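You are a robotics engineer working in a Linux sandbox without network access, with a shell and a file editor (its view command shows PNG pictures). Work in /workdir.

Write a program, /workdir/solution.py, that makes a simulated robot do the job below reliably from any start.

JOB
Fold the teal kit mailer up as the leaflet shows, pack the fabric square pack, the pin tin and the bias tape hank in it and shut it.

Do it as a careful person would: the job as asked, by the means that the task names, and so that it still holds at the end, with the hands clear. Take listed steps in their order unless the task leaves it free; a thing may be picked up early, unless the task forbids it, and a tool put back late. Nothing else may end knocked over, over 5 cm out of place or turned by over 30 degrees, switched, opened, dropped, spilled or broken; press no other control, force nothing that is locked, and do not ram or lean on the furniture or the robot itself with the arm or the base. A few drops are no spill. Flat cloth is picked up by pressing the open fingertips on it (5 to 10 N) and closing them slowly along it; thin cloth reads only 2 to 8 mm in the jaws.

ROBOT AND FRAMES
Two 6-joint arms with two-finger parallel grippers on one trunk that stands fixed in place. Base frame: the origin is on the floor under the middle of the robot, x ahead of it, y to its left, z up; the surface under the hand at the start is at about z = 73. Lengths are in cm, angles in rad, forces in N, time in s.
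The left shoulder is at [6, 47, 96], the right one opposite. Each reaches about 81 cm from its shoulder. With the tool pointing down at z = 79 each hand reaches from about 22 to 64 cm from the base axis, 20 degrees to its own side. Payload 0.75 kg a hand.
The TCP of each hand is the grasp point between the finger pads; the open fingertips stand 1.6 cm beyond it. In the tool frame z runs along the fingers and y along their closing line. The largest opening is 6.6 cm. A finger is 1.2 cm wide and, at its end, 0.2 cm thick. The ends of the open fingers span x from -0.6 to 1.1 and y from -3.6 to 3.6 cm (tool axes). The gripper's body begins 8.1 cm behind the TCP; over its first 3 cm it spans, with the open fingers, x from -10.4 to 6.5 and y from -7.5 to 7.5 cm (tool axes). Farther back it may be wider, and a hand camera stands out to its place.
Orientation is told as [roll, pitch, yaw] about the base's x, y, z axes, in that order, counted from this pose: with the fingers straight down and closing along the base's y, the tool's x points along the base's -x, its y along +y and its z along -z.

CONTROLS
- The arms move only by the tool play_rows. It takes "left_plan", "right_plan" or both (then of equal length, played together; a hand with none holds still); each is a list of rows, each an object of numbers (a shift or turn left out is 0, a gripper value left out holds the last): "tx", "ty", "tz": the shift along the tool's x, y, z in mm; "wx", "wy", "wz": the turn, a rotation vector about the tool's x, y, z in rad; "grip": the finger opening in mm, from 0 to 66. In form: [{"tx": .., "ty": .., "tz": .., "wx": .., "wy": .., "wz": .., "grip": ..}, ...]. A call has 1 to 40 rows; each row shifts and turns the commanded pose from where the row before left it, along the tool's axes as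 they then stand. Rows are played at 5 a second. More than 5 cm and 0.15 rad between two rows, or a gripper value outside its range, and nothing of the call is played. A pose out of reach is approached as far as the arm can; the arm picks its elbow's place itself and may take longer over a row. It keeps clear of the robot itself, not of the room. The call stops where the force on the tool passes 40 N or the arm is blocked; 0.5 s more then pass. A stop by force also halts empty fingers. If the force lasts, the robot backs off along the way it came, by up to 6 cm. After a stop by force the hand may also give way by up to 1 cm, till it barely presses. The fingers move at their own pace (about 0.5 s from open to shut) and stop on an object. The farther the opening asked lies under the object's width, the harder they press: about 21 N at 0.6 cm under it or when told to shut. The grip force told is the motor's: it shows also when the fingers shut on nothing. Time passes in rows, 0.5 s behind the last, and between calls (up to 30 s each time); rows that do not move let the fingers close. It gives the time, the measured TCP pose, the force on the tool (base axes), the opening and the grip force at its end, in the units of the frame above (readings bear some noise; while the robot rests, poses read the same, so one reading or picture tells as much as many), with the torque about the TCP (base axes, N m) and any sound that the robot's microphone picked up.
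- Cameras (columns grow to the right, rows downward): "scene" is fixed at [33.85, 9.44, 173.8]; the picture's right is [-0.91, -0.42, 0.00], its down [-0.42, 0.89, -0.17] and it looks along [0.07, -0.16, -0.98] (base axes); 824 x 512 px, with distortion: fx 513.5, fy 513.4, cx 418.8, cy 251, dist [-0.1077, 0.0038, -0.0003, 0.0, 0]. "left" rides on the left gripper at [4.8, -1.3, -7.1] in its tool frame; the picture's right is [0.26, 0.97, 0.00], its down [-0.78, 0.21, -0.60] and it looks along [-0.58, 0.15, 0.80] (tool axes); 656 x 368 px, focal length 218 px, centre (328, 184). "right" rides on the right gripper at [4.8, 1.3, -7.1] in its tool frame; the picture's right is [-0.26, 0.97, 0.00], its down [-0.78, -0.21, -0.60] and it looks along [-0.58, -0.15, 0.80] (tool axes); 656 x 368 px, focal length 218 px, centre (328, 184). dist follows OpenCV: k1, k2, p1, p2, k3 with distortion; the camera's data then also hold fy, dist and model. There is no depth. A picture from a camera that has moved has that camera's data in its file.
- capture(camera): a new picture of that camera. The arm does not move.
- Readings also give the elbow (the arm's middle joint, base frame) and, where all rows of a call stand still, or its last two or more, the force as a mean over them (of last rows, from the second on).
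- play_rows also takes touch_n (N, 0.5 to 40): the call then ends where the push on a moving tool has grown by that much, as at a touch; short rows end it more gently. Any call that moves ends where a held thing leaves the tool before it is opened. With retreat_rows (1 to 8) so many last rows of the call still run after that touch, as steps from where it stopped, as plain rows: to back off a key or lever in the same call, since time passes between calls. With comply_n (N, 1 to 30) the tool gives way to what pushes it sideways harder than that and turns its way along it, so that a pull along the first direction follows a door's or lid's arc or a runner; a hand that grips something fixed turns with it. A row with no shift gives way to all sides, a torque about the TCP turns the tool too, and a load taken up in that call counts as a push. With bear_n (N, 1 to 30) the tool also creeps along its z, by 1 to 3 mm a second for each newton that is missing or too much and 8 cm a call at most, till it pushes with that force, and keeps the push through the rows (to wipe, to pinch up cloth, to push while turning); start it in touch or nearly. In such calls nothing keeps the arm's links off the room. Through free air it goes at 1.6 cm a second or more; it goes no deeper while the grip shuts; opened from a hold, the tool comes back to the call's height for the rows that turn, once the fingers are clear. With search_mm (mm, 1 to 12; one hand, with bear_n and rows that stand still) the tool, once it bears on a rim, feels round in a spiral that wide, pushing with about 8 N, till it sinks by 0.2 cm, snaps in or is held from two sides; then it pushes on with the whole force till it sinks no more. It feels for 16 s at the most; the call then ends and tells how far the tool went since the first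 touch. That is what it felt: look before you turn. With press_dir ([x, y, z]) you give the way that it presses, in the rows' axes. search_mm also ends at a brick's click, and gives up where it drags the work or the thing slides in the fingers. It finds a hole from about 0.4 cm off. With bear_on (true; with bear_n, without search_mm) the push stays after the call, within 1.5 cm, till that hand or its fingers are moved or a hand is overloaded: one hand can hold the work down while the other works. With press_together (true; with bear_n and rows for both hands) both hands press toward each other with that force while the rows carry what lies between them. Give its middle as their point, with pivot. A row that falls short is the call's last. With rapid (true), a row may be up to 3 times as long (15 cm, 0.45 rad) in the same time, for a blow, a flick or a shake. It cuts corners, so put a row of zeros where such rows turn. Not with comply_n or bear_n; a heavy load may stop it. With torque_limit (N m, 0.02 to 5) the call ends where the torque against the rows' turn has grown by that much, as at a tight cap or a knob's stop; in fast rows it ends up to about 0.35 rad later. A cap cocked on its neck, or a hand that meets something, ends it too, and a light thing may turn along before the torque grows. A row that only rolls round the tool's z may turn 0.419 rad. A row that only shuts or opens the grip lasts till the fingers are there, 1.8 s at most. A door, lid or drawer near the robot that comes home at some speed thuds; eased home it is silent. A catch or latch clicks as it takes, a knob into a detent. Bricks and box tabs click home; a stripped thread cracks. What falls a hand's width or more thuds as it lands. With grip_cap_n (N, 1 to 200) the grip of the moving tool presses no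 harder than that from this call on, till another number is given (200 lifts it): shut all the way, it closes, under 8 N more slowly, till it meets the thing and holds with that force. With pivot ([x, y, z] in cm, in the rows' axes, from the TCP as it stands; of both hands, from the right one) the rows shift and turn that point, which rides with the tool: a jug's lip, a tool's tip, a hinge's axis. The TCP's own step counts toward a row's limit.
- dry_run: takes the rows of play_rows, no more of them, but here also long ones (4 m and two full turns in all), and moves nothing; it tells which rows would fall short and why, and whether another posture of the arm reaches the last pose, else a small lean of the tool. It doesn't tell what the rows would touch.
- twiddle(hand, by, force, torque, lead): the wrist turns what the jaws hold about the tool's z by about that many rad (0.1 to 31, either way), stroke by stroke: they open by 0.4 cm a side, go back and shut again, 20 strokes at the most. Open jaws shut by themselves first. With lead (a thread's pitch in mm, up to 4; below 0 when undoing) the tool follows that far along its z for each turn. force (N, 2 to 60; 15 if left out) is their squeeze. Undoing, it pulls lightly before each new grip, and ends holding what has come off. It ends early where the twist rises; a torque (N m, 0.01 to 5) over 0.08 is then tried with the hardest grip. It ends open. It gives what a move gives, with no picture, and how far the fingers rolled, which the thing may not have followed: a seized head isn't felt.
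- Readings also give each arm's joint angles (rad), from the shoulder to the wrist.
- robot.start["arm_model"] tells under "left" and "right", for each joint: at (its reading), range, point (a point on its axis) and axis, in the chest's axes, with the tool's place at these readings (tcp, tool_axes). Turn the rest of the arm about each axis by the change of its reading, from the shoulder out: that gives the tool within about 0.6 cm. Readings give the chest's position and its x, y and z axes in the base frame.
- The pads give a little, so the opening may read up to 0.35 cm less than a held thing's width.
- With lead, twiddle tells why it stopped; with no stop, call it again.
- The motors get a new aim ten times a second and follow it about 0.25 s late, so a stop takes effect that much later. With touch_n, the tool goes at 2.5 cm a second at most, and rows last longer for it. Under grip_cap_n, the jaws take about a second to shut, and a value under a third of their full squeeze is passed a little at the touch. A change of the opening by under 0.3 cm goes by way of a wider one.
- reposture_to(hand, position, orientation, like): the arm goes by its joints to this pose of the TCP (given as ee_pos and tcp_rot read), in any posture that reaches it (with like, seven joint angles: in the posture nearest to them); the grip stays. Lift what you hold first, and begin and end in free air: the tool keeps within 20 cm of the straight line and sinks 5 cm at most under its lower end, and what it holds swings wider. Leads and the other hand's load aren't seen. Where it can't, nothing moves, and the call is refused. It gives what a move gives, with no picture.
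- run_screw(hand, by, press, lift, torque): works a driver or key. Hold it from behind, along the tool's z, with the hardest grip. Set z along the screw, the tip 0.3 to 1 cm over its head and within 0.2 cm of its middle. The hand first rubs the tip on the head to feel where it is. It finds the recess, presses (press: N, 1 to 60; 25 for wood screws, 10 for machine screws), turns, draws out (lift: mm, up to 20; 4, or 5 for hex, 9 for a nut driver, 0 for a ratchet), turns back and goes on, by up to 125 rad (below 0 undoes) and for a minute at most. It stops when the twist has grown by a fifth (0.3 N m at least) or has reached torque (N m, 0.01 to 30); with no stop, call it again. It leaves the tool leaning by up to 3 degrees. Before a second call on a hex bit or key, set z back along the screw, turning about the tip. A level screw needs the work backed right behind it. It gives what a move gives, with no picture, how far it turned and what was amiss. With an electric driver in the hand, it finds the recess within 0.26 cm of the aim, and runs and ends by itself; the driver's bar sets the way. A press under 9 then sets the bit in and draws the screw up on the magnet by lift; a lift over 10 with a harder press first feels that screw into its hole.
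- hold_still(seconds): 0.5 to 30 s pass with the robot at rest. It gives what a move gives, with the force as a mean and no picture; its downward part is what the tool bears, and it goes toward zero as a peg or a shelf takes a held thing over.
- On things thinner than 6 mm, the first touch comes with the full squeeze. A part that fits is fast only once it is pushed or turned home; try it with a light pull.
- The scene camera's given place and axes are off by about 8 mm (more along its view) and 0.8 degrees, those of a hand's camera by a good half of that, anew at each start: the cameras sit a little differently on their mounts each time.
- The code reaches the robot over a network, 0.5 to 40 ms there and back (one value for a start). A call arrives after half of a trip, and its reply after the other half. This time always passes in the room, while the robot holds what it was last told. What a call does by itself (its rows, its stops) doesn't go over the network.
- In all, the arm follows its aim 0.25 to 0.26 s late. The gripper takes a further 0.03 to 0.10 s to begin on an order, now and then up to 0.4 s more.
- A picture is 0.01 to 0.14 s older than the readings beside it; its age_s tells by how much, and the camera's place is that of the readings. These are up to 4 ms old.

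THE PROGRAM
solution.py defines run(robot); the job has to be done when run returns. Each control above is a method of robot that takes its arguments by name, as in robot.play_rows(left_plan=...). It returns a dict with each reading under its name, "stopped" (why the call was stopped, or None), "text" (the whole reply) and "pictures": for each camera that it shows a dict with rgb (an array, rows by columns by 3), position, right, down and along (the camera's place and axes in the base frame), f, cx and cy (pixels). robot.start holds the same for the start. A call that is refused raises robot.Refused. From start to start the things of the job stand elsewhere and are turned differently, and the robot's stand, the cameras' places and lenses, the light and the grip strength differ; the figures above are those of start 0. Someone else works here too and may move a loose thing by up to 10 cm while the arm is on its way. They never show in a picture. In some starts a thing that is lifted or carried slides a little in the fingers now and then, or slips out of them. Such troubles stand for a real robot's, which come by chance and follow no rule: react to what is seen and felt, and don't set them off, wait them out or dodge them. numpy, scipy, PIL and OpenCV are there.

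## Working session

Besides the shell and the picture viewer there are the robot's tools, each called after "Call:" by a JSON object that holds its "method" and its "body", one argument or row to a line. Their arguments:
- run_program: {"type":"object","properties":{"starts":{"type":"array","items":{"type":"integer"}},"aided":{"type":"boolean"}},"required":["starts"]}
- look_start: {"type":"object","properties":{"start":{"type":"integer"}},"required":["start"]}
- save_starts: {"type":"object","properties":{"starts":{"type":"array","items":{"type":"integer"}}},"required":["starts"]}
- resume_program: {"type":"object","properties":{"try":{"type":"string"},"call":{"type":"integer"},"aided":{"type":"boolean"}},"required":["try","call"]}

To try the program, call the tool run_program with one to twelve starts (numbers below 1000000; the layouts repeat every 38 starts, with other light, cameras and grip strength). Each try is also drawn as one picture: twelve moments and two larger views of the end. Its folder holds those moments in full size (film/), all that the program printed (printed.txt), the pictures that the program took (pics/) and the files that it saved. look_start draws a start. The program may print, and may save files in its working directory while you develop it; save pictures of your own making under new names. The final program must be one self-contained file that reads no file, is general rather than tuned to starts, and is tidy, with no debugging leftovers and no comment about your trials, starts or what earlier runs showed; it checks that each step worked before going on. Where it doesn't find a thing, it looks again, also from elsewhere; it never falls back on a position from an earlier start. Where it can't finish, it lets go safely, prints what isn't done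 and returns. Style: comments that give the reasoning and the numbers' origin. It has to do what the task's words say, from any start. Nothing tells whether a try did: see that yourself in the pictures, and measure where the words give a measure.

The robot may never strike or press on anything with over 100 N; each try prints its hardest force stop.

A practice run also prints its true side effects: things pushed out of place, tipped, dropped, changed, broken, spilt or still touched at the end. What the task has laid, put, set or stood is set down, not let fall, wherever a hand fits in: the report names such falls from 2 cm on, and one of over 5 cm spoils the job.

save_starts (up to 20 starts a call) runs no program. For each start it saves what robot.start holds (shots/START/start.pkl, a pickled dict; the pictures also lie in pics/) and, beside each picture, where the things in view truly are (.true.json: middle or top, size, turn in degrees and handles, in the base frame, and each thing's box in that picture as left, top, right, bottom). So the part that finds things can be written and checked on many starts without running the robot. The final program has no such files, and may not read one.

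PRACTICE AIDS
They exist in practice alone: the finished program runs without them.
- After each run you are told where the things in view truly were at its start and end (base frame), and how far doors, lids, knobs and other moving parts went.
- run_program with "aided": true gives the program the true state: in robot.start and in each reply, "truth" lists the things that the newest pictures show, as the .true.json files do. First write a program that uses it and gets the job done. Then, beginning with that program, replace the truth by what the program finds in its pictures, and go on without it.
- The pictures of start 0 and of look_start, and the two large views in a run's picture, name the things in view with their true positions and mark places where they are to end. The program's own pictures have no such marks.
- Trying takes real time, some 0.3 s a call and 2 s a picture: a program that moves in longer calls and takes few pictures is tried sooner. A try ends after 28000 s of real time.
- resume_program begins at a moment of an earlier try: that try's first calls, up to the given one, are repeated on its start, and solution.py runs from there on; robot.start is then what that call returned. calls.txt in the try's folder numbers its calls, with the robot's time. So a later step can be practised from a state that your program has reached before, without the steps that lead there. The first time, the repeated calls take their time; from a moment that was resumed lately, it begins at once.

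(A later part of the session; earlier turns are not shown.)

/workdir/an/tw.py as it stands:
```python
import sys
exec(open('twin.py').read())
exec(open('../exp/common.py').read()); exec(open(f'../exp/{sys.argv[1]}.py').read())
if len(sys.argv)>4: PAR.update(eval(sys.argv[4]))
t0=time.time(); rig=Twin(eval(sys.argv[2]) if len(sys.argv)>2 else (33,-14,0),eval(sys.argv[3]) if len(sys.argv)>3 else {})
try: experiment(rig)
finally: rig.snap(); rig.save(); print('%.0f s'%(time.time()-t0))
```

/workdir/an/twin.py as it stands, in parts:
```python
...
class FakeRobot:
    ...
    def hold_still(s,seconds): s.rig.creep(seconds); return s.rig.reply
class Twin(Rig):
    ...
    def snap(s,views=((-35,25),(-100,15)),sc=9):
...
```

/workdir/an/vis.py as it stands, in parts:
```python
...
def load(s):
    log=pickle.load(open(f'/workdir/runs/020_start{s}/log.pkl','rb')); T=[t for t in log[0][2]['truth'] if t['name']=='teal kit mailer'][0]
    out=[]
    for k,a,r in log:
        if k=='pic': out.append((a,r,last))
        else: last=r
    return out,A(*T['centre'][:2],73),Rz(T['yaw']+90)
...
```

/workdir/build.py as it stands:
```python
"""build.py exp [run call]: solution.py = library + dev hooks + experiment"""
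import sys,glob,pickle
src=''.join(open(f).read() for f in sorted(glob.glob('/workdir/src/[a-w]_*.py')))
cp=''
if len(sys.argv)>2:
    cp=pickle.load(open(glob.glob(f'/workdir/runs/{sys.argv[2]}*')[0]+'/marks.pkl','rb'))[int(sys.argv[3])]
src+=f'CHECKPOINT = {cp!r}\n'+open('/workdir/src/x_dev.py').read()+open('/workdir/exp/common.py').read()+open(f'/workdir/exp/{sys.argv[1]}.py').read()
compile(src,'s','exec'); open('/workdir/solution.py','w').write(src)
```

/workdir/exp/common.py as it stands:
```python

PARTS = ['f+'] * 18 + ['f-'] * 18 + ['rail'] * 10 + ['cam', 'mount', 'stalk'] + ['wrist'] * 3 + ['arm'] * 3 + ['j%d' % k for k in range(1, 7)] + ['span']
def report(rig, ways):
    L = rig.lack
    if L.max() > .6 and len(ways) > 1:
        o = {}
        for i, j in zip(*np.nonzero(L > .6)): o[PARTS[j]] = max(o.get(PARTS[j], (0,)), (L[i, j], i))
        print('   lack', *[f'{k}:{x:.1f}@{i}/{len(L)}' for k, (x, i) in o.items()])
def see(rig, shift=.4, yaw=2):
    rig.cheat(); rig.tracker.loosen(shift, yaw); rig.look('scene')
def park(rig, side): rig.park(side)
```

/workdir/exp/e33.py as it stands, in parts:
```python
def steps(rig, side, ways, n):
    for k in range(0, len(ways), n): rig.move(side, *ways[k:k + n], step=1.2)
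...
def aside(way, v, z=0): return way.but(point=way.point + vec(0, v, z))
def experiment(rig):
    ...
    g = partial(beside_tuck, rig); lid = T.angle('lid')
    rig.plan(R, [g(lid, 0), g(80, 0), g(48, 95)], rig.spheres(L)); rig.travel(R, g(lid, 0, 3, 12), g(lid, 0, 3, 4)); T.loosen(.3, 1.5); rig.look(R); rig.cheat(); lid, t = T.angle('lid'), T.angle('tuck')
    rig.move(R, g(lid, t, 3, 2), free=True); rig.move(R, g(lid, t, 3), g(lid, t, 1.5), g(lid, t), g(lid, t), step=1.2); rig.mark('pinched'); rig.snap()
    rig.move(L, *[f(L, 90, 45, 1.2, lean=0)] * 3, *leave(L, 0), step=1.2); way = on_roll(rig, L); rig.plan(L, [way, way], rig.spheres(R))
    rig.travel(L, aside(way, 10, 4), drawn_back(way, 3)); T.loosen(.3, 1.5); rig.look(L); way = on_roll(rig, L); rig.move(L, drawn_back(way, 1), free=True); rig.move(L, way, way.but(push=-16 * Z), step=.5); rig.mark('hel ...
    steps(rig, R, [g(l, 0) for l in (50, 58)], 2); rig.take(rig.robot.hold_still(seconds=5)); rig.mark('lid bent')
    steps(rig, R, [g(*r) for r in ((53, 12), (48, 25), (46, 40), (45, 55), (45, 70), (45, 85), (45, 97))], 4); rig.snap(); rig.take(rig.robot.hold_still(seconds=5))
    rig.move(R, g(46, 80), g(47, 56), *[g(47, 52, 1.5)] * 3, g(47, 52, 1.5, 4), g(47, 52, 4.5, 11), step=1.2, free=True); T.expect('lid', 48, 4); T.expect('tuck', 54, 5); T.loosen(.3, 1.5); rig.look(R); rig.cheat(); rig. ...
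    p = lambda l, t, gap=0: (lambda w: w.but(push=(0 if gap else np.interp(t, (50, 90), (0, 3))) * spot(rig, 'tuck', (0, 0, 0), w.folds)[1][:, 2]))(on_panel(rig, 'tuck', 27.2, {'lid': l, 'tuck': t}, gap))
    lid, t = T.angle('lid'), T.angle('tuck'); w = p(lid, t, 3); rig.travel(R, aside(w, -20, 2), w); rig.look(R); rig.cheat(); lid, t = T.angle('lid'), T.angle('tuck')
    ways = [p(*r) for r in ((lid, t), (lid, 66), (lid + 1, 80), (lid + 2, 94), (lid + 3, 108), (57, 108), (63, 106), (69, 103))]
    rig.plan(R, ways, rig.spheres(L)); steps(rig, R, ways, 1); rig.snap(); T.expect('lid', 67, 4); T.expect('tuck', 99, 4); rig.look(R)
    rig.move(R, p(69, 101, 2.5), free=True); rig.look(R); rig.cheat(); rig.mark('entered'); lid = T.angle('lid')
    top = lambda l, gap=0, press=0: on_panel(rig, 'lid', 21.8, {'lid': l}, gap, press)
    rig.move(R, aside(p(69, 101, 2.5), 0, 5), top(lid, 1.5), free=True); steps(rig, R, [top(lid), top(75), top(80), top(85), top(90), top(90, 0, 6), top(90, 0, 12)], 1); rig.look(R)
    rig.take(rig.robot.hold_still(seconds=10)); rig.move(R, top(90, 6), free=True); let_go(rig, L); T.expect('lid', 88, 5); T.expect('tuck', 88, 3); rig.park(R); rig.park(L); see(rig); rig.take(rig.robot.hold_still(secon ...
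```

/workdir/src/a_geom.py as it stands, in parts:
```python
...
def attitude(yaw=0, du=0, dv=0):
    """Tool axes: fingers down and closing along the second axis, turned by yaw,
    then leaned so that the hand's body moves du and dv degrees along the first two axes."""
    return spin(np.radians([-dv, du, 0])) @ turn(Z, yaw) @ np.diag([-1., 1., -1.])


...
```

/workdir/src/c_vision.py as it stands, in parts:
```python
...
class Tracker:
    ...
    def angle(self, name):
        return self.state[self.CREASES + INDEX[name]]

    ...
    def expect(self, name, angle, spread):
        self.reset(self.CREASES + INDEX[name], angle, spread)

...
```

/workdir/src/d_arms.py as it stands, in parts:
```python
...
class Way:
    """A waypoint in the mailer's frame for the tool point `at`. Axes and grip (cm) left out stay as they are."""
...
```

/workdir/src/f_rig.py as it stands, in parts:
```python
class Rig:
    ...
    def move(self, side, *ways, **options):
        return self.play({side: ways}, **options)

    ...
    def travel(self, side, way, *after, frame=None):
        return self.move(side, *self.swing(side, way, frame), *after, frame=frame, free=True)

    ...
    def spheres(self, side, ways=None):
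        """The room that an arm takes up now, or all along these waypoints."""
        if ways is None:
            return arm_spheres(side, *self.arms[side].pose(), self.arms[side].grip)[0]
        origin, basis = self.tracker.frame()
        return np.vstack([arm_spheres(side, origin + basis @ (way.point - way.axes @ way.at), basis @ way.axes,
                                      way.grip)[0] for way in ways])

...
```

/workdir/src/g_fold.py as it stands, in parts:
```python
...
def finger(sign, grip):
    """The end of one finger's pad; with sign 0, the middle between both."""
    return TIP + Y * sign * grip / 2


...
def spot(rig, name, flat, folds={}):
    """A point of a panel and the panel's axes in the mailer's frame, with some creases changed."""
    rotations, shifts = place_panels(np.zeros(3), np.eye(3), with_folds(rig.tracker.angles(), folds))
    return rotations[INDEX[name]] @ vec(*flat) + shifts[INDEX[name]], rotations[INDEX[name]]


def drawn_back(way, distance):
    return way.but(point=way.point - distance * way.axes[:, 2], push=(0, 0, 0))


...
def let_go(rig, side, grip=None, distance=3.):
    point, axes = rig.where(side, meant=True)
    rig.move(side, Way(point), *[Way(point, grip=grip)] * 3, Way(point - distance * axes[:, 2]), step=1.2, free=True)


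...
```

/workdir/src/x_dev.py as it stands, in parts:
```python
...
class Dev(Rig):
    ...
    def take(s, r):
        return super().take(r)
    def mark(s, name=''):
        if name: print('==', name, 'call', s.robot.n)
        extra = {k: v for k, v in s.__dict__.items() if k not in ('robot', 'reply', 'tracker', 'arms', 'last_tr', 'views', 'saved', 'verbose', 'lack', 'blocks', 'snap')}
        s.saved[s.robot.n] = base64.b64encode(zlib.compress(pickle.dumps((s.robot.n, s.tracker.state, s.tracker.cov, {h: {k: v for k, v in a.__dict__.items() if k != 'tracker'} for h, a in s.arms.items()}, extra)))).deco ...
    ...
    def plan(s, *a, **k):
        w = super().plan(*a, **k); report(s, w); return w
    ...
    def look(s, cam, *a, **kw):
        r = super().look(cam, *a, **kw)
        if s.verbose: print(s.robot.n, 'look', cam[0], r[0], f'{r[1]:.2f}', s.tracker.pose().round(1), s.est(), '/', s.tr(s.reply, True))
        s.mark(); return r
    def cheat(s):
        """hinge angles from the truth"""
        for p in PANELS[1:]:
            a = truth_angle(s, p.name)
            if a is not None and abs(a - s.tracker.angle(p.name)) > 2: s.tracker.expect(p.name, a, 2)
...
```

Call:
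{"method": "resume_program", "body": {
  "try": "073_start12",
  "call": 256,
  "aided": true
}}

```text
start 12: the program ran to its end; ended at 930 s after 57 calls; force stops 0; side effects: none; picture: runs/078_start12/film.png
truly, at the start (base frame, cm): teal kit mailer middle [38.2, -12.3, 73.1], turned -102.0 degrees; fabric square pack middle [55.6, 26.0, 74.2], turned 121.0 degrees; teal kit mailer inside top [38.6, -12.4, 73.3], turned -102.0 degrees; pin tin middle [48.5, 22.8, 74.2], turned 112.0 degrees; bias tape hank middle [42.2, 18.7, 74.2], turned 120.0 degrees; teal kit mailer front wall middle [29.6, -10.5, 73.1], turned to 0.0 degrees (shut 90.0, open 0.0); notions tray middle [49.0, 22.6, 73.6], turned 117.0 degrees; teal kit mailer left front ear middle [32.1, 0.7, 73.1], turned to -0.0 degrees (shut 90.0, open 0.0); teal kit mailer left outer wall middle [40.8, -0.1, 73.1], turned to -0.0 degrees (shut 90.0, open 0.0); teal kit mailer right front ear middle [27.3, -21.7, 73.1], turned to -0.0 degrees (shut 90.0, open 0.0); teal kit mailer left inner wall middle [42.3, 6.6, 73.1], turned to 0.0 degrees (shut 90.0, open 0.0); teal kit mailer back wall middle [46.8, -14.2, 73.1], turned to -0.0 degrees (shut 90.0, open 0.0); teal kit mailer right outer wall middle [35.5, -24.6, 73.1], turned to -0.0 degrees (shut 90.0, open 0.0); teal kit mailer left wall top middle [41.6, 3.3, 73.1], turned to 0.0 degrees (shut 90.0, open 0.0); teal kit mailer left back ear middle [49.1, -2.9, 73.1], turned to 0.0 degrees (shut 90.0, open 0.0); teal kit mailer right wall top middle [34.8, -28.0, 73.1], turned to 0.0 degrees (shut 90.0, open 0.0)
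truly, at the end (base frame, cm): teal kit mailer middle [40.5, -8.4, 73.1], turned -92.0 degrees; fabric square pack middle [55.6, 26.0, 74.2], turned 121.0 degrees; teal kit mailer inside top [40.9, -8.4, 73.3], turned -92.0 degrees; pin tin middle [48.5, 22.8, 74.2], turned 112.0 degrees; bias tape hank middle [42.2, 18.7, 74.2], turned 120.0 degrees; teal kit mailer right lid wing middle [43.4, -18.1, 84.4], turned to 54.5 degrees (shut 90.0, open 0.0); teal kit mailer right wall top middle [40.1, -17.4, 79.5], turned to 80.3 degrees (shut 90.0, open 0.0); teal kit mailer right front ear middle [36.6, -17.3, 76.4], turned to 89.4 degrees (shut 90.0, open 0.0); teal kit mailer right outer wall middle [40.1, -17.8, 76.3], turned to 89.6 degrees (shut 90.0, open 0.0); teal kit mailer right inner wall middle [40.1, -17.1, 76.5], turned to 99.0 degrees (shut 90.0, open 0.0); notions tray middle [49.0, 22.6, 73.6], turned 117.0 degrees; teal kit mailer tuck flap middle [41.8, -8.5, 91.0], turned to 59.5 degrees (shut 90.0, open 0.0); teal kit mailer lid middle [45.6, -8.6, 84.8], turned to 18.7 degrees (shut 90.0, open 0.0); teal kit mailer front wall middle [34.4, -8.2, 76.3], turned to 83.3 degrees (shut 90.0, open 0.0); teal kit mailer back wall middle [46.4, -8.6, 76.3], turned to 83.7 degrees (shut 90.0, open 0.0); teal kit mailer left lid wing middle [43.9, 0.6, 84.4], turned to 66.7 degrees (shut 90.0, open 0.0)
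truly, parts that move: teal kit mailer front wall turns from 90 (shut) to 0 (open) degrees: 0 at the start, 0 to 84.6 on the way, 83.3 at the end; teal kit mailer left front ear turns from 90 (shut) to 0 (open) degrees: -0 at the start, -0 to 89.8 on the way, 89.4 at the end; teal kit mailer left outer wall turns from 90 (shut) to 0 (open) degrees: -0 at the start, -0 to 90.4 on the way, 89.6 at the end; teal kit mailer right front ear turns from 90 (shut) to 0 (open) degrees: -0 at the start, -0 to 89.5 on the way, 89.4 at the end; teal kit mailer left inner wall turns from 90 (shut) to 0 (open) degrees: 0 at the start, 0 to 99.5 on the way, 99 at the end; teal kit mailer back wall turns from 90 (shut) to 0 (open) degrees: -0 at the start, -0 to 91.2 on the way, 83.7 at the end; teal kit mailer right outer wall turns from 90 (shut) to 0 (open) degrees: -0 at the start, -0 to 89.6 on the way, 89.6 at the end; teal kit mailer left wall top turns from 90 (shut) to 0 (open) degrees: 0 at the start, 0 to 80.3 on the way, 80.3 at the end
 g4.48 H -1,2,23 TF=56 
287 r -6.5,1.6,12.2 e 0.2,0.1,-0.1 F 1,3,5 g4.48 H -0,2,22 TF=69 
288 r -6.5,1.6,10.6 e -0.2,0.1,-0.4 F -4,-7,5 g4.52 H -1,2,23 TF=79 L=51 
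289 r -5.9,1.7,10.0 e -0.1,0.2,-0.2 F -6,-12,6 g4.42 H -1,3,22 TF=95 
290 r -5.2,1.8,9.5 e -0.2,0.3,-0.0 F -7,-11,5 g4.45 H -1,2,22 TF=108 
291 r -5.6,2.0,8.5 e -0.2,0.5,0.1 F -1,3,5 g4.50 H -0,3,22 L=54 
292 r -5.8,1.9,7.3 e -0.2,0.4,0.1 F -1,2,5 g4.50 H -1,3,22 L=57 
293 r -5.9,1.9,6.7 e 0.0,0.4,0.6 F -2,-1,12 g4.40 H 0,2,21 
294 look r 93 0.89 [40.8 -7.  -0.6] F=85 B=91 L=58 T=99~4 LFE=90 LBE=83 LO=89 LT=80 LI=100 LW=90 RFE=89 RBE=89 RO=90 RT=80 RI=100 RW=89 / |40.7 -7.5 0.0 y-1 t0| LT=80 LW=90 TF=108 LO=90 LI=99 LFE=90 F=85 L=58 RW=88 RFE=90 B=91 RT=80 
295 r -9.0,1.8,6.5 e -0.4,0.3,-0.0 F 3,10,-5 g4.49 H -1,3,22 TF=60 L=47 
296 look r 66 0.86 [40.8 -7.  -0.6] F=85 B=91 L=59 T=99~4 LFE=90 LBE=83 LO=89 LT=80 LI=100 LW=90 RFE=89 RBE=89 RO=90 RT=80 RI=100 RW=89 / |40.7 -7.5 0.0 y-1 t0| LT=80 LW=90 LO=90 LI=99 F=83 TF=60 L=47 B=91 RFE=90 RW=88 RT=80 RI=99 
== entered call 296
297 r 0.0,1.5,14.4 e 0.5,-0.0,-0.3 F -6,-10,2 g4.49 H -2,3,22 TF=66 LW=76 L=13 RW=55 B=84 
298 r -1.3,1.5,13.3 e 0.1,0.0,-0.2 F 0,3,3 g4.49 H -1,3,21 TF=60 
299 r -4.0,1.5,9.4 e -0.1,-0.0,-0.0 F 1,2,3 g4.49 H -0,3,21 
300 r -4.2,1.5,8.6 e -0.1,0.0,0.0 F 1,2,3 g4.49 H -1,2,22 
301 r -4.3,1.5,7.6 e -0.1,-0.0,0.0 F 2,2,4 g4.49 H -1,3,22 
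302 r -4.3,1.4,6.7 e -0.0,-0.1,-0.1 F 2,3,3 g4.49 H 0,2,21 
303 r -4.7,1.1,5.7 e -0.4,-0.4,-1.0 F 0,3,4 g4.49 H -0,2,22 
304 r -4.7,1.1,5.7 e -0.4,-0.4,-1.0 F 0,3,12 g4.47 H -1,2,22 
305 look r 81 0.90 [40.8 -7.  -0.6] F=84 B=91 L=47 T=99~4 LFE=90 LBE=83 LO=89 LT=80 LI=100 LW=90 RFE=89 RBE=89 RO=90 RT=80 RI=100 RW=89 / |40.7 -7.5 0.0 y-1 t0| LT=80 F=83 LO=90 LI=99 LFE=90 LW=76 RFE=90 RT=80 RI=99 B=84 L=13 RO=90 
307 r -4.5,1.6,12.9 e -0.0,0.1,0.2 F 1,0,-5 g4.50 H -1,2,22 
308 l -1.3,10.7,9.1 e -0.1,-0.1,-0.0 F 6,-7,-6 g5.55 |40.5 -8.4 0.0 y-2 t0| LW=67 L=19 
309 r -10.8,-33.3,22.6 e -0.3,-0.1,-0.4 F 1,1,4 g6.60 
310 l -11.1,47.1,22.9 e 0.2,0.2,-0.1 F 1,2,4 g6.56 
311 look s 161 0.72 [40.9 -7.9 -1.9] F=84 B=86 L=19 T=88 LFE=90 LBE=83 LO=89 LT=80 LI=100 LW=67 RFE=89 RBE=89 RO=90 RT=80 RI=100 RW=55 / |40.5 -8.4 0.0 y-2 t0| RW=54 RT=80 RFE=89 RO=90 RI=99 TF=60 L=19 F=83 B=84 LW=67 
313 look s 162 0.73 [41.  -8.2 -1.9] F=84 B=86 L=19 T=88 LFE=90 LBE=83 LO=89 LT=80 LI=100 LW=67 RFE=88 RBE=89 RO=90 RT=80 RI=100 RW=55 / |40.5 -8.4 0.0 y-2 t0| RW=54 RT=80 RFE=89 RO=90 RI=99 TF=60 L=19 F=83 B=84 LW=67
```

```bash
cd /workdir; sed -n '/held call/,/^29[0-3] /p' runs/078_start12/printed.txt | cut -c1-150
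```

```text
== held call 276
277 r -6.9,-6.8,14.2 e 0.3,-0.4,0.2 F 2,-4,6 g0.19 H -1,3,23 LW=90 TF=2 L=57 
== lid bent call 278
279 r -6.5,-6.6,13.0 e -0.4,-0.2,-0.3 F -6,-4,0 g0.19 H -2,6,24 |40.7 -7.4 0.2 y-1 t1| TF=49 L=50 
280 r -5.0,-6.6,10.9 e -0.3,-0.2,-0.3 F 6,-1,-4 g0.19 H -2,4,24 TF=92 
282 r -6.3,-17.5,13.1 e 0.1,-0.1,-0.0 F 6,0,-7 g4.49 H -1,3,22 |40.7 -7.4 0.0 y-1 t0| L=48 TF=53 
283 look r 109 0.83 [40.7 -6.9 -0.6] F=84 B=92 L=47 T=54~5 LFE=82 LBE=84 LO=89 LT=80 LI=100 LW=90 RFE=89 RBE=89 RO=90 RT=80 RI=100 RW=89 / |40.7 -7.4 
== bent call 283
284 r -7.7,1.2,16.0 e -0.0,-0.3,-0.1 F -3,-11,0 g4.49 H -1,2,22 
285 look r 93 0.90 [40.8 -7.  -0.7] F=85 B=92 L=48 T=52 LFE=90 LBE=83 LO=89 LT=80 LI=100 LW=90 RFE=89 RBE=89 RO=90 RT=80 RI=100 RW=89 / |40.7 -7.5 0.0
286 r -6.9,1.6,13.2 e 0.2,0.1,-0.1 F 1,2,5 g4.48 H -1,2,23 TF=56 
287 r -6.5,1.6,12.2 e 0.2,0.1,-0.1 F 1,3,5 g4.48 H -0,2,22 TF=69 
288 r -6.5,1.6,10.6 e -0.2,0.1,-0.4 F -4,-7,5 g4.52 H -1,2,23 TF=79 L=51 
289 r -5.9,1.7,10.0 e -0.1,0.2,-0.2 F -6,-12,6 g4.42 H -1,3,22 TF=95 
290 r -5.2,1.8,9.5 e -0.2,0.3,-0.0 F -7,-11,5 g4.45 H -1,2,22 TF=108 
```

```bash
cd /workdir; python - <<'EOF'
s=open('exp/e33.py').read()
i=s.index("    p = lambda l, t, gap=0:")
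s=s[:i]+'''    p = partial(astride, rig)
    lid, t = T.angle('lid'), T.angle('tuck'); w = drawn_back(p(lid, t, 4.3, .7), 3); rig.plan(R, [w, p(lid, 108, 4, .5), p(70, 103, 3.2, 0)], rig.spheres(L))
    rig.travel(R, aside(w, -18, 2), w); rig.look(R); rig.cheat(); lid, t = T.angle('lid'), T.angle('tuck')
    ways = [p(*r) for r in ((lid, t, 4.3, .7), (lid, 66, 4.3, .7), (lid + 1, 80, 4.2, .7), (lid + 2, 94, 4, .6), (lid + 3, 108, 3.8, .3), (56, 109, 3.5, 0), (61, 108, 3.3, 0), (66, 106, 3.1, 0), (71, 103, 3, 0))]
    steps(rig, R, ways, 1); rig.snap(); T.expect('lid', 69, 4); T.expect('tuck', 99, 4); rig.look(R); rig.mark('entered')
    top = lambda l, lean, press=0, gap=0: Way(spot(rig, 'lid', (17.8, -1, -gap), {'lid': l})[0], attitude(90, -lean, -8), 6.2, finger(-1, 6.2), push=-press * Z)
    steps(rig, R, [top(71, 15, 3), top(73, 5, 3), top(78, -3, 3), top(84, -6, 4), top(90, -6, 6), top(90, -6, 12)], 1); rig.look(R)
    rig.take(rig.robot.hold_still(seconds=10)); rig.move(R, top(90, -6, 0, 6), free=True); let_go(rig, L); T.expect('lid', 88, 5); T.expect('tuck', 88, 3); rig.park(R); rig.park(L); see(rig); rig.take(rig.robot.hold_still(seconds=30)); see(rig)
def astride(rig, lid, tuck, depth, room, grip=5.4):
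    folds = {'lid': lid, 'tuck': tuck}
    front, axes = spot(rig, 'tuck', (23.05 + depth, -1, 0), folds)
    rear = np.array([spot(rig, 'lid', (u, -1, -room), folds)[0] for u in np.arange(16, 23, .1)]) - front
    rear = rear[np.abs(np.linalg.norm(rear, axis=1) - grip).argmin()]
    lean = max(18, np.degrees(np.arctan2(rear[2], rear[0])))
    return Way(front, attitude(90, -lean, -8), grip, finger(1, grip), np.interp(tuck, (50, 90), (0, 3)) * axes[:, 2] - 3 * (room == 0) * Z, folds, ('tuck', 'lid'))
'''
open('exp/e34.py','w').write(s)
EOF
cd an; python tw.py e34 "(33,-13,0)" "{$(cat box.txt)}" "dict(mu_card=.55,rho=.3)" 2>&1 | cut -c1-200 | sed -n '/held/,$p'; cd ..; python build.py e34 073 256
```

```text
== held
19 r -7.1,-6.4,14.0 F 1,0,0 L=57  l.f>LT l.f>LW r.f>T 
== lid bent
20 r -6.1,-6.4,13.3 F 0,-0,-1 L=46 T=54  l.f>LT l.f>LW r.f>T 
21 r -4.8,-6.4,10.9 F -0,-0,-3 T=93 |41.0 -7.4 0.0 y-1 t0|  l.f>LT r.f>RW r.f>T 
22 r -6.4,-17.4,13.1 F 0,-0,0 T=50  l.f>LT r.f>T 
== bent
23 r -8.0,-1.5,16.2 F 0,0,-0 |41.2 -7.4 -0.0 y-1 t0|  l.f>LT 
24 r -6.9,-1.0,13.8 F 0,0,-0  l.f>LT 
25 r -6.6,-1.0,12.5 F -0,-0,0 T=66  l.f>LT r.f>T 
26 r -6.1,-1.0,11.4 F -1,0,1 T=80  l.f>LT r.f>T 
27 r -5.3,-1.0,10.6 F -1,0,1 L=50 T=90 |41.4 -7.3 -0.0 y-1 t0|  l.f>LT r.f>T 
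28 r -4.4,-1.0,10.2 F -2,-0,1 B=87 L=53 T=98  l.f>LT l.f>LW r.f>T 
29 r -4.7,-1.0,8.9 F -2,-0,2 L=62 |41.7 -7.3 -0.0 y0 t0|  l.f>LT r.f>L r.f>T 
30 r -4.9,-1.0,8.2 F -2,-0,1 L=69 T=89  l.f>LT l.f>LW r.f>L r.f>T 
31 r -5.1,-1.0,7.5 F -2,-0,1 L=75 T=81 |41.9 -7.2 -0.0 y1 t0|  l.f>LT r.f>L r.f>T 
32 r -5.3,-1.0,6.6 F -1,-0,0 L=81 T=72  l.f>LT r.f>T 
== entered
33 r 0.6,-1.0,8.6 F -1,-0,1 |42.5 -7.3 -0.0 y6 t0|  l.f>LT r.f>T 
34 r 0.7,-1.0,8.4 F -0,0,0 B=92 T=53 |42.6 -7.2 -0.0 y7 t0|  l.f>LT r.f>T 
35 r 0.5,-1.0,7.9 F 0,-0,-0 L=78  l.f>LT 
36 r 0.4,-1.0,7.3 F -0,-0,1 L=82  l.f>LT r.f>L 
37 r 0.3,-1.0,6.8 F -0,0,4 F=92 L=88 T=49  l.f>LT r.f>L 
38 r 0.3,-0.9,6.8 F 0,1,10 T=47  l.f>LT r.f>L 
39 r -0.5,-1.0,12.4 F -0,-0,0 F=89 T=52  l.f>LT 
40 l -1.7,11.1,9.1 F 0,0,0 L=85  l.f>LT 
41 r -16.7,-31.1,23.0 F -0,-0,-0  
42 l -6.7,48.3,23.0 F -0,-0,-0 |42.4 -7.2 -0.0 y7 t0|  
20 s
```

Call:
{"method": "resume_program", "body": {
  "try": "073_start12",
  "call": 256,
  "aided": true
}}

```text
start 12: the program ran to its end; ended at 925 s after 54 calls; force stops 0; side effects: none; picture: runs/079_start12/film.png
truly, at the start (base frame, cm): teal kit mailer middle [38.2, -12.3, 73.1], turned -102.0 degrees; fabric square pack middle [55.6, 26.0, 74.2], turned 121.0 degrees; teal kit mailer inside top [38.6, -12.4, 73.3], turned -102.0 degrees; pin tin middle [48.5, 22.8, 74.2], turned 112.0 degrees; bias tape hank middle [42.2, 18.7, 74.2], turned 120.0 degrees; teal kit mailer front wall middle [29.6, -10.5, 73.1], turned to 0.0 degrees (shut 90.0, open 0.0); notions tray middle [49.0, 22.6, 73.6], turned 117.0 degrees; teal kit mailer left front ear middle [32.1, 0.7, 73.1], turned to -0.0 degrees (shut 90.0, open 0.0); teal kit mailer left outer wall middle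 [40.8, -0.1, 73.1], turned to -0.0 degrees (shut 90.0, open 0.0); teal kit mailer right front ear middle [27.3, -21.7, 73.1], turned to -0.0 degrees (shut 90.0, open 0.0); teal kit mailer left inner wall middle [42.3, 6.6, 73.1], turned to 0.0 degrees (shut 90.0, open 0.0); teal kit mailer back wall middle [46.8, -14.2, 73.1], turned to -0.0 degrees (shut 90.0, open 0.0); teal kit mailer right outer wall middle [35.5, -24.6, 73.1], turned to -0.0 degrees (shut 90.0, open 0.0); teal kit mailer left wall top middle [41.6, 3.3, 73.1], turned to 0.0 degrees (shut 90.0, open 0.0); teal kit mailer left back ear middle [49.1, -2.9, 73.1], turned to 0.0 degrees (shut 90.0, open 0.0); teal kit mailer right wall top middle [34.8, -28.0, 73.1], turned to 0.0 degrees (shut 90.0, open 0.0)
truly, at the end (base frame, cm): teal kit mailer middle [40.5, -7.5, 73.1], turned -90.0 degrees; fabric square pack middle [55.6, 26.0, 74.2], turned 121.0 degrees; pin tin middle [48.5, 22.8, 74.2], turned 112.0 degrees; bias tape hank middle [42.2, 18.7, 74.2], turned 120.0 degrees; teal kit mailer right wall top middle [40.5, -16.5, 79.5], turned to 80.2 degrees (shut 90.0, open 0.0); teal kit mailer right front ear middle [37.0, -16.5, 76.4], turned to 89.5 degrees (shut 90.0, open 0.0); teal kit mailer right outer wall middle [40.5, -16.8, 76.3], turned to 89.6 degrees (shut 90.0, open 0.0); teal kit mailer right inner wall middle [40.5, -16.1, 76.5], turned to 99.0 degrees (shut 90.0, open 0.0); notions tray middle [49.0, 22.6, 73.6], turned 117.0 degrees; teal kit mailer lid middle [40.6, -7.5, 79.2], turned to 91.2 degrees (shut 90.0, open 0.0); teal kit mailer front wall middle [34.6, -7.5, 76.3], turned to 84.5 degrees (shut 90.0, open 0.0); teal kit mailer tuck flap middle [35.1, -7.5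, 76.2], turned to 88.3 degrees (shut 90.0, open 0.0); teal kit mailer back wall middle [46.1, -7.5, 76.3], turned to 91.2 degrees (shut 90.0, open 0.0); teal kit mailer left wall top middle [40.6, 1.5, 79.5], turned to 81.6 degrees (shut 90.0, open 0.0); teal kit mailer left outer wall middle [40.6, 1.9, 76.3], turned to 89.7 degrees (shut 90.0, open 0.0); teal kit mailer left inner wall middle [40.6, 1.2, 76.4], turned to 98.7 degrees (shut 90.0, open 0.0)
truly, parts that move: teal kit mailer front wall turns from 90 (shut) to 0 (open) degrees: 0 at the start, 0 to 84.6 on the way, 84.5 at the end; teal kit mailer left front ear turns from 90 (shut) to 0 (open) degrees: -0 at the start, -0 to 89.8 on the way, 89.5 at the end; teal kit mailer left outer wall turns from 90 (shut) to 0 (open) degrees: -0 at the start, -0 to 90.4 on the way, 89.7 at the end; teal kit mailer right front ear turns from 90 (shut) to 0 (open) degrees: -0 at the start, -0 to 89.5 on the way, 89.5 at the end; teal kit mailer left inner wall turns from 90 (shut) to 0 (open) degrees: 0 at the start, 0 to 99.5 on the way, 98.7 at the end; teal kit mailer back wall turns from 90 (shut) to 0 (open) degrees: -0 at the start, -0 to 91.2 on the way, 91.2 at the end; teal kit mailer right outer wall turns from 90 (shut) to 0 (open) degrees: -0 at the start, -0 to 89.6 on the way, 89.6 at the end; teal kit mailer left wall top turns from 90 (shut) to 0 (open) degrees: 0 at the start, 0 to 81.6 on the way, 81.6 at the end
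4 r -8.0,-1.5,15.7 e 0.0,-0.1,-0.1 F -5,-9,-1 g5.41 H -0,2,21 
285 look r 75 0.90 [40.6 -6.9 -0. ] F=84 B=92 L=46 T=58 LFE=90 LBE=84 LO=89 LT=80 LI=100 LW=90 RFE=89 RBE=89 RO=90 RT=80 RI=100 RW=89 / |40.5 -7.5 0.0 y0 t0| LT=80 LW=90 LO=90 LI=99 TF=53 L=47 F=84 B=91 RW=88 RT=80 RFE=90 RI=99 
286 r -6.9,-1.0,12.5 e 0.1,-0.0,-0.3 F -2,-3,4 g5.41 H 1,2,22 TF=63 
287 r -6.6,-1.0,12.0 e 0.2,0.0,-0.2 F 2,2,5 g5.41 H -0,3,22 TF=70 
288 r -6.3,-0.9,10.9 e 0.1,0.1,-0.2 F -0,1,7 g5.39 H -0,2,22 TF=82 
289 r -5.8,-0.9,10.0 e -0.3,0.1,-0.4 F -9,-10,1 g5.46 H -0,1,23 TF=92 L=50 
290 r -5.0,-0.8,9.8 e -0.3,0.2,-0.1 F -9,-10,1 g5.46 H -1,2,22 TF=103 
291 r -5.0,-0.6,8.9 e -0.1,0.4,-0.1 F -0,1,7 g5.50 H 0,2,23 TF=106 L=54 
292 r -5.2,-0.7,8.2 e -0.1,0.3,-0.0 F 0,2,8 g5.50 H -1,2,22 L=59 
293 r -5.4,-0.6,7.5 e -0.1,0.4,0.0 F -0,1,10 g5.51 H -1,3,22 TF=102 L=65 
294 r -5.6,-0.6,7.0 e -0.1,0.4,0.3 F 1,1,11 g5.40 H -1,3,22 TF=100 L=70 
295 look r 61 0.86 [40.6 -6.9 -0.1] F=84 B=92 L=69 T=102 LFE=90 LBE=84 LO=89 LT=80 LI=100 LW=90 RFE=89 RBE=89 RO=90 RT=80 RI=100 RW=89 / |40.5 -7.5 0.0 y0 t0| LT=80 LW=90 TF=100 L=70 LO=90 LI=99 LFE=90 F=84 RW=89 RT=80 RFE=90 RI=99 
== entered call 295
296 r -0.2,-0.8,8.6 e -0.0,0.2,0.3 F -6,-8,8 g6.27 H -0,4,22 
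297 r -0.1,-0.7,8.4 e 0.1,0.3,0.2 F -7,-7,9 g6.22 H -2,3,23 L=73 
298 r -0.2,-0.8,7.9 e 0.1,0.2,0.3 F -7,-8,10 g6.18 H -1,4,23 LW=89 L=77 TF=98 
299 r -0.3,-0.7,6.9 e 0.0,0.3,-0.1 F -6,-6,6 g6.25 H -0,2,22 L=88 TF=91 
300 r -0.3,-0.7,6.6 e 0.1,0.3,0.2 F 1,1,15 g6.19 H -0,1,23 L=91 TF=88 
301 r -0.3,-0.8,6.6 e 0.2,0.2,0.2 F -5,-4,20 g6.19 H 0,3,22 
302 look r 62 0.89 [40.6 -6.9 -0.1] F=84 B=92 L=69 T=102 LFE=90 LBE=84 LO=89 LT=80 LI=100 LW=90 RFE=89 RBE=89 RO=90 RT=80 RI=100 RW=89 / |40.5 -7.5 0.0 y0 t0| LT=82 L=91 LW=88 LO=90 LI=99 LFE=90 TF=88 F=84 RT=80 RW=89 RFE=90 RI=99 
304 r -0.8,-0.8,12.3 e -0.1,0.2,-0.1 F -0,-1,-5 g6.23 H -1,1,21 
305 l -1.1,10.7,9.0 e 0.0,0.0,-0.1 F 7,-8,-6 g5.55 
306 r -10.6,-33.1,23.1 e -0.1,-0.0,0.2 F 1,-0,4 g6.61 
307 l -10.6,47.0,22.8 e 0.0,0.1,-0.2 F 1,1,4 g6.54 
308 look s 111 0.50 [40.6 -6.9 -0.1] F=84 B=92 L=91 T=88 LFE=90 LBE=84 LO=89 LT=80 LI=100 LW=90 RFE=89 RBE=89 RO=90 RT=80 RI=100 RW=89 / |40.5 -7.5 0.0 y0 t0| RT=80 RFE=90 RI=99 L=91 F=84 TF=88 B=91 LT=82 LFE=90 LO=90 LI=99 
310 look s 108 0.49 [40.6 -6.9 -0.1] F=84 B=92 L=91 T=88 LFE=90 LBE=84 LO=89 LT=80 LI=100 LW=90 RFE=89 RBE=89 RO=90 RT=80 RI=100 RW=89 / |40.5 -7.5 0.0 y0 t0| RT=80 RFE=90 RI=99 L=91 F=84 TF=88 B=91 LT=82 LFE=90 LO=90 LI=99
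```

```bash
cd /workdir; sed -n '/== bent call/,/^29[0-3] /p' runs/079_start12/printed.txt | cut -c1-150
```

```text
== bent call 283
284 r -8.0,-1.5,15.7 e 0.0,-0.1,-0.1 F -5,-9,-1 g5.41 H -0,2,21 
285 look r 75 0.90 [40.6 -6.9 -0. ] F=84 B=92 L=46 T=58 LFE=90 LBE=84 LO=89 LT=80 LI=100 LW=90 RFE=89 RBE=89 RO=90 RT=80 RI=100 RW=89 / |40.5 -7.5 0.0
286 r -6.9,-1.0,12.5 e 0.1,-0.0,-0.3 F -2,-3,4 g5.41 H 1,2,22 TF=63 
287 r -6.6,-1.0,12.0 e 0.2,0.0,-0.2 F 2,2,5 g5.41 H -0,3,22 TF=70 
288 r -6.3,-0.9,10.9 e 0.1,0.1,-0.2 F -0,1,7 g5.39 H -0,2,22 TF=82 
289 r -5.8,-0.9,10.0 e -0.3,0.1,-0.4 F -9,-10,1 g5.46 H -0,1,23 TF=92 L=50 
290 r -5.0,-0.8,9.8 e -0.3,0.2,-0.1 F -9,-10,1 g5.46 H -1,2,22 TF=103 
```

```bash
cd /workdir; cat an/lay.py; python - <<'EOF'
import json
t=json.load(open('shots/0/pics/000_scene.true.json'))
for x in (t if isinstance(t,list) else t.get('things',t)): print(json.dumps(x)[:330])
EOF
```

```text
from vis import *
def layouts():
    out=[]
    for i in range(38):
        T={}
        for c in ('scene','left','right'):
            for t in json.load(open(f'../shots/{i}/pics/000_{c}.true.json'))['things']: T.setdefault(t['name'],t)
        b=T['teal kit mailer']; it=[T[n] for n in ('fabric square pack','pin tin','bias tape hank') if n in T]
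        if 'notions tray' in T: t=T['notions tray']; tr=(*t['centre'][:2],t['yaw'])
        else: tr=(*np.mean([t['centre'][:2] for t in it],0),it[0]['yaw']-4)
        out.append(((*b['centre'][:2],b['yaw']+90),tr,it))
    return out
def poly(c,pts): return np.array(c[:2])+np.array(pts)@Rz(c[2])[:2,:2].T
def box(u0,u1,v0,v1): return [(u0,v0),(u1,v0),(u1,v1),(u0,v1)]
def hit(a,b): return cv2.intersectConvexConvex(a.astype(np.float32),b.astype(np.float32))[0]>1e-3
if __name__=='__main__':
  for i,(b,tr,it) in enumerate(layouts()):
    T=poly(tr,box(-6.75,6.75,-13,13)); o=f'{i:2d} {b} tray {np.round(tr)} '
    for name,parts in (('flat',[box(-5.8,5.8,-22.6,22.6),box(-11.9,21,-14.1,14.1)]),('flap',[box(-5.8,5.8,-22.6,16.6),box(-11.9,21,-14.1,14.1)]),('up',[box(-5.8,5.8,-22.6,16.6),box(-11.9,6.5,-14.1,14.1)])):
        best=None
        for y in np.arange(b[1]-3,1,1.):
            c=(32,y,0)
            if any(hit(poly(c,p),T) for p in parts): break
            best=y
        o+=f'| {name} {best if best is None else round(best)} '
    print(o)
{"name": "teal kit mailer", "centre": [37.0, -14.0, 73.1], "size": [18.6, 11.3, 0.3], "yaw": -105.0, "tilt": 0, "foot_top_z": [73.0, 73.3], "box": [391, 199, 494, 280]}
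{"name": "fabric square pack", "centre": [41.3, 18.1, 74.2], "size": [5.1, 5.1, 1.7], "yaw": -85.0, "tilt": 0, "foot_top_z": [73.4, 75.1], "box": [335, 347, 370, 382]}
{"name": "teal kit mailer inside", "top": [37.4, -14.1, 73.3], "size": [14.2, 8.6], "yaw": -105.0}
{"name": "pin tin", "centre": [49.1, 17.9, 74.2], "size": [6.6, 4.0, 1.6], "yaw": -94.0, "tilt": 0, "foot_top_z": [73.4, 75.0], "box": [299, 325, 334, 357]}
{"name": "bias tape hank", "centre": [56.6, 18.7, 74.2], "size": [7.8, 3.8, 1.6], "yaw": -86.0, "tilt": 0, "foot_top_z": [73.4, 75.0], "box": [263, 310, 298, 355]}
{"name": "notions tray", "centre": [48.8, 18.3, 73.6], "size": [12.5, 25.0, 1.2], "yaw": -89.0, "tilt": 0, "foot_top_z": [73.0, 74.2], "box": [247, 293, 389, 405]}
{"name": "teal kit mailer front wall", "centre": [28.5, -11.7, 73.1], "moves": "turns", "axis": [0.26, 0.96, 0.0], "pivot": [31.5, -12.5, 73.1], "now": 0.0, "shut_open": [90.0, 0.0], "box": [436, 212, 518, 299]}
{"name": "teal kit mailer left front ear", "centre": [31.6, -0.6, 73.1], "handles": [[32.5, 1.2, 73.1]], "moves": "turns", "axis": [0.96, -0.26, 0.0], "pivot": [30.8, -3.0, 73.1], "now": -0.0, "shut_open": [90.0, 0.0], "box": [422, 280, 459, 313]}
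{"name": "teal kit mailer left outer wall", "centre": [40.3, -1.9, 73.1], "moves": "turns", "axis": [0.96, -0.26, 0.0], "pivot": [39.4, -5.0, 73.1], "now": -0.0, "shut_open": [90.0, 0.0], "box": [371, 243, 435, 305]}
{"name": "teal kit mailer left wall top", "centre": [41.2, 1.5, 73.1], "moves": "turns", "axis": [0.96, -0.26, 0.0], "pivot": [41.1, 1.1, 73.1], "now": 0.0, "shut_open": [90.0, 0.0], "box": [370, 268, 413, 306]}
{"name": "teal kit mailer back wall", "centre": [45.5, -16.3, 73.1], "moves": "turns", "axis": [-0.26, -0.96, 0.0], "pivot": [42.4, -15.4, 73.1], "now": -0.0, "shut_open": [90.0, 0.0], "box": [370, 158, 442, 242]}
{"name": "teal kit mailer left back ear", "centre": [48.4, -5.1, 73.1], "handles": [[48.5, -3.2, 73.1]], "moves": "turns", "axis": [0.96, -0.26, 0.0], "pivot": [47.9, -7.6, 73.1], "now": 0.0, "shut_open": [90.0, 0.0], "box": [359, 223, 391, 260]}
{"name": "teal kit mailer left inner wall", "centre": [42.1, 4.8, 73.1], "handles": [[42.7, 7.0, 73.1]], "moves": "turns", "axis": [0.96, -0.26, 0.0], "pivot": [41.3, 1.8, 73.1], "now": 0.0, "shut_open": [90.0, 0.0], "box": [351, 271, 411, 328]}
{"name": "teal kit mailer right front ear", "centre": [25.6, -22.8, 73.1], "handles": [[25.5, -24.7, 73.1]], "moves": "turns", "axis": [-0.96, 0.26, 0.0], "pivot": [26.1, -20.3, 73.1], "now": -0.0, "shut_open": [90.0, 0.0], "box": [494, 195, 526, 230]}
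{"name": "teal kit mailer right outer wall", "centre": [33.7, -26.0, 73.1], "moves": "turns", "axis": [-0.96, 0.26, 0.0], "pivot": [34.5, -23.0, 73.1], "now": -0.0, "shut_open": [90.0, 0.0], "box": [488, 186, 513, 210]}
{"name": "teal kit mailer right back ear", "centre": [42.3, -27.3, 73.1], "handles": [[41.4, -29.1, 73.1]], "moves": "turns", "axis": [-0.96, 0.26, 0.0], "pivot": [43.2, -25.0, 73.1], "now": 0.0, "shut_open": [90.0, 0.0], "box": [428, 145, 460, 169]}
```

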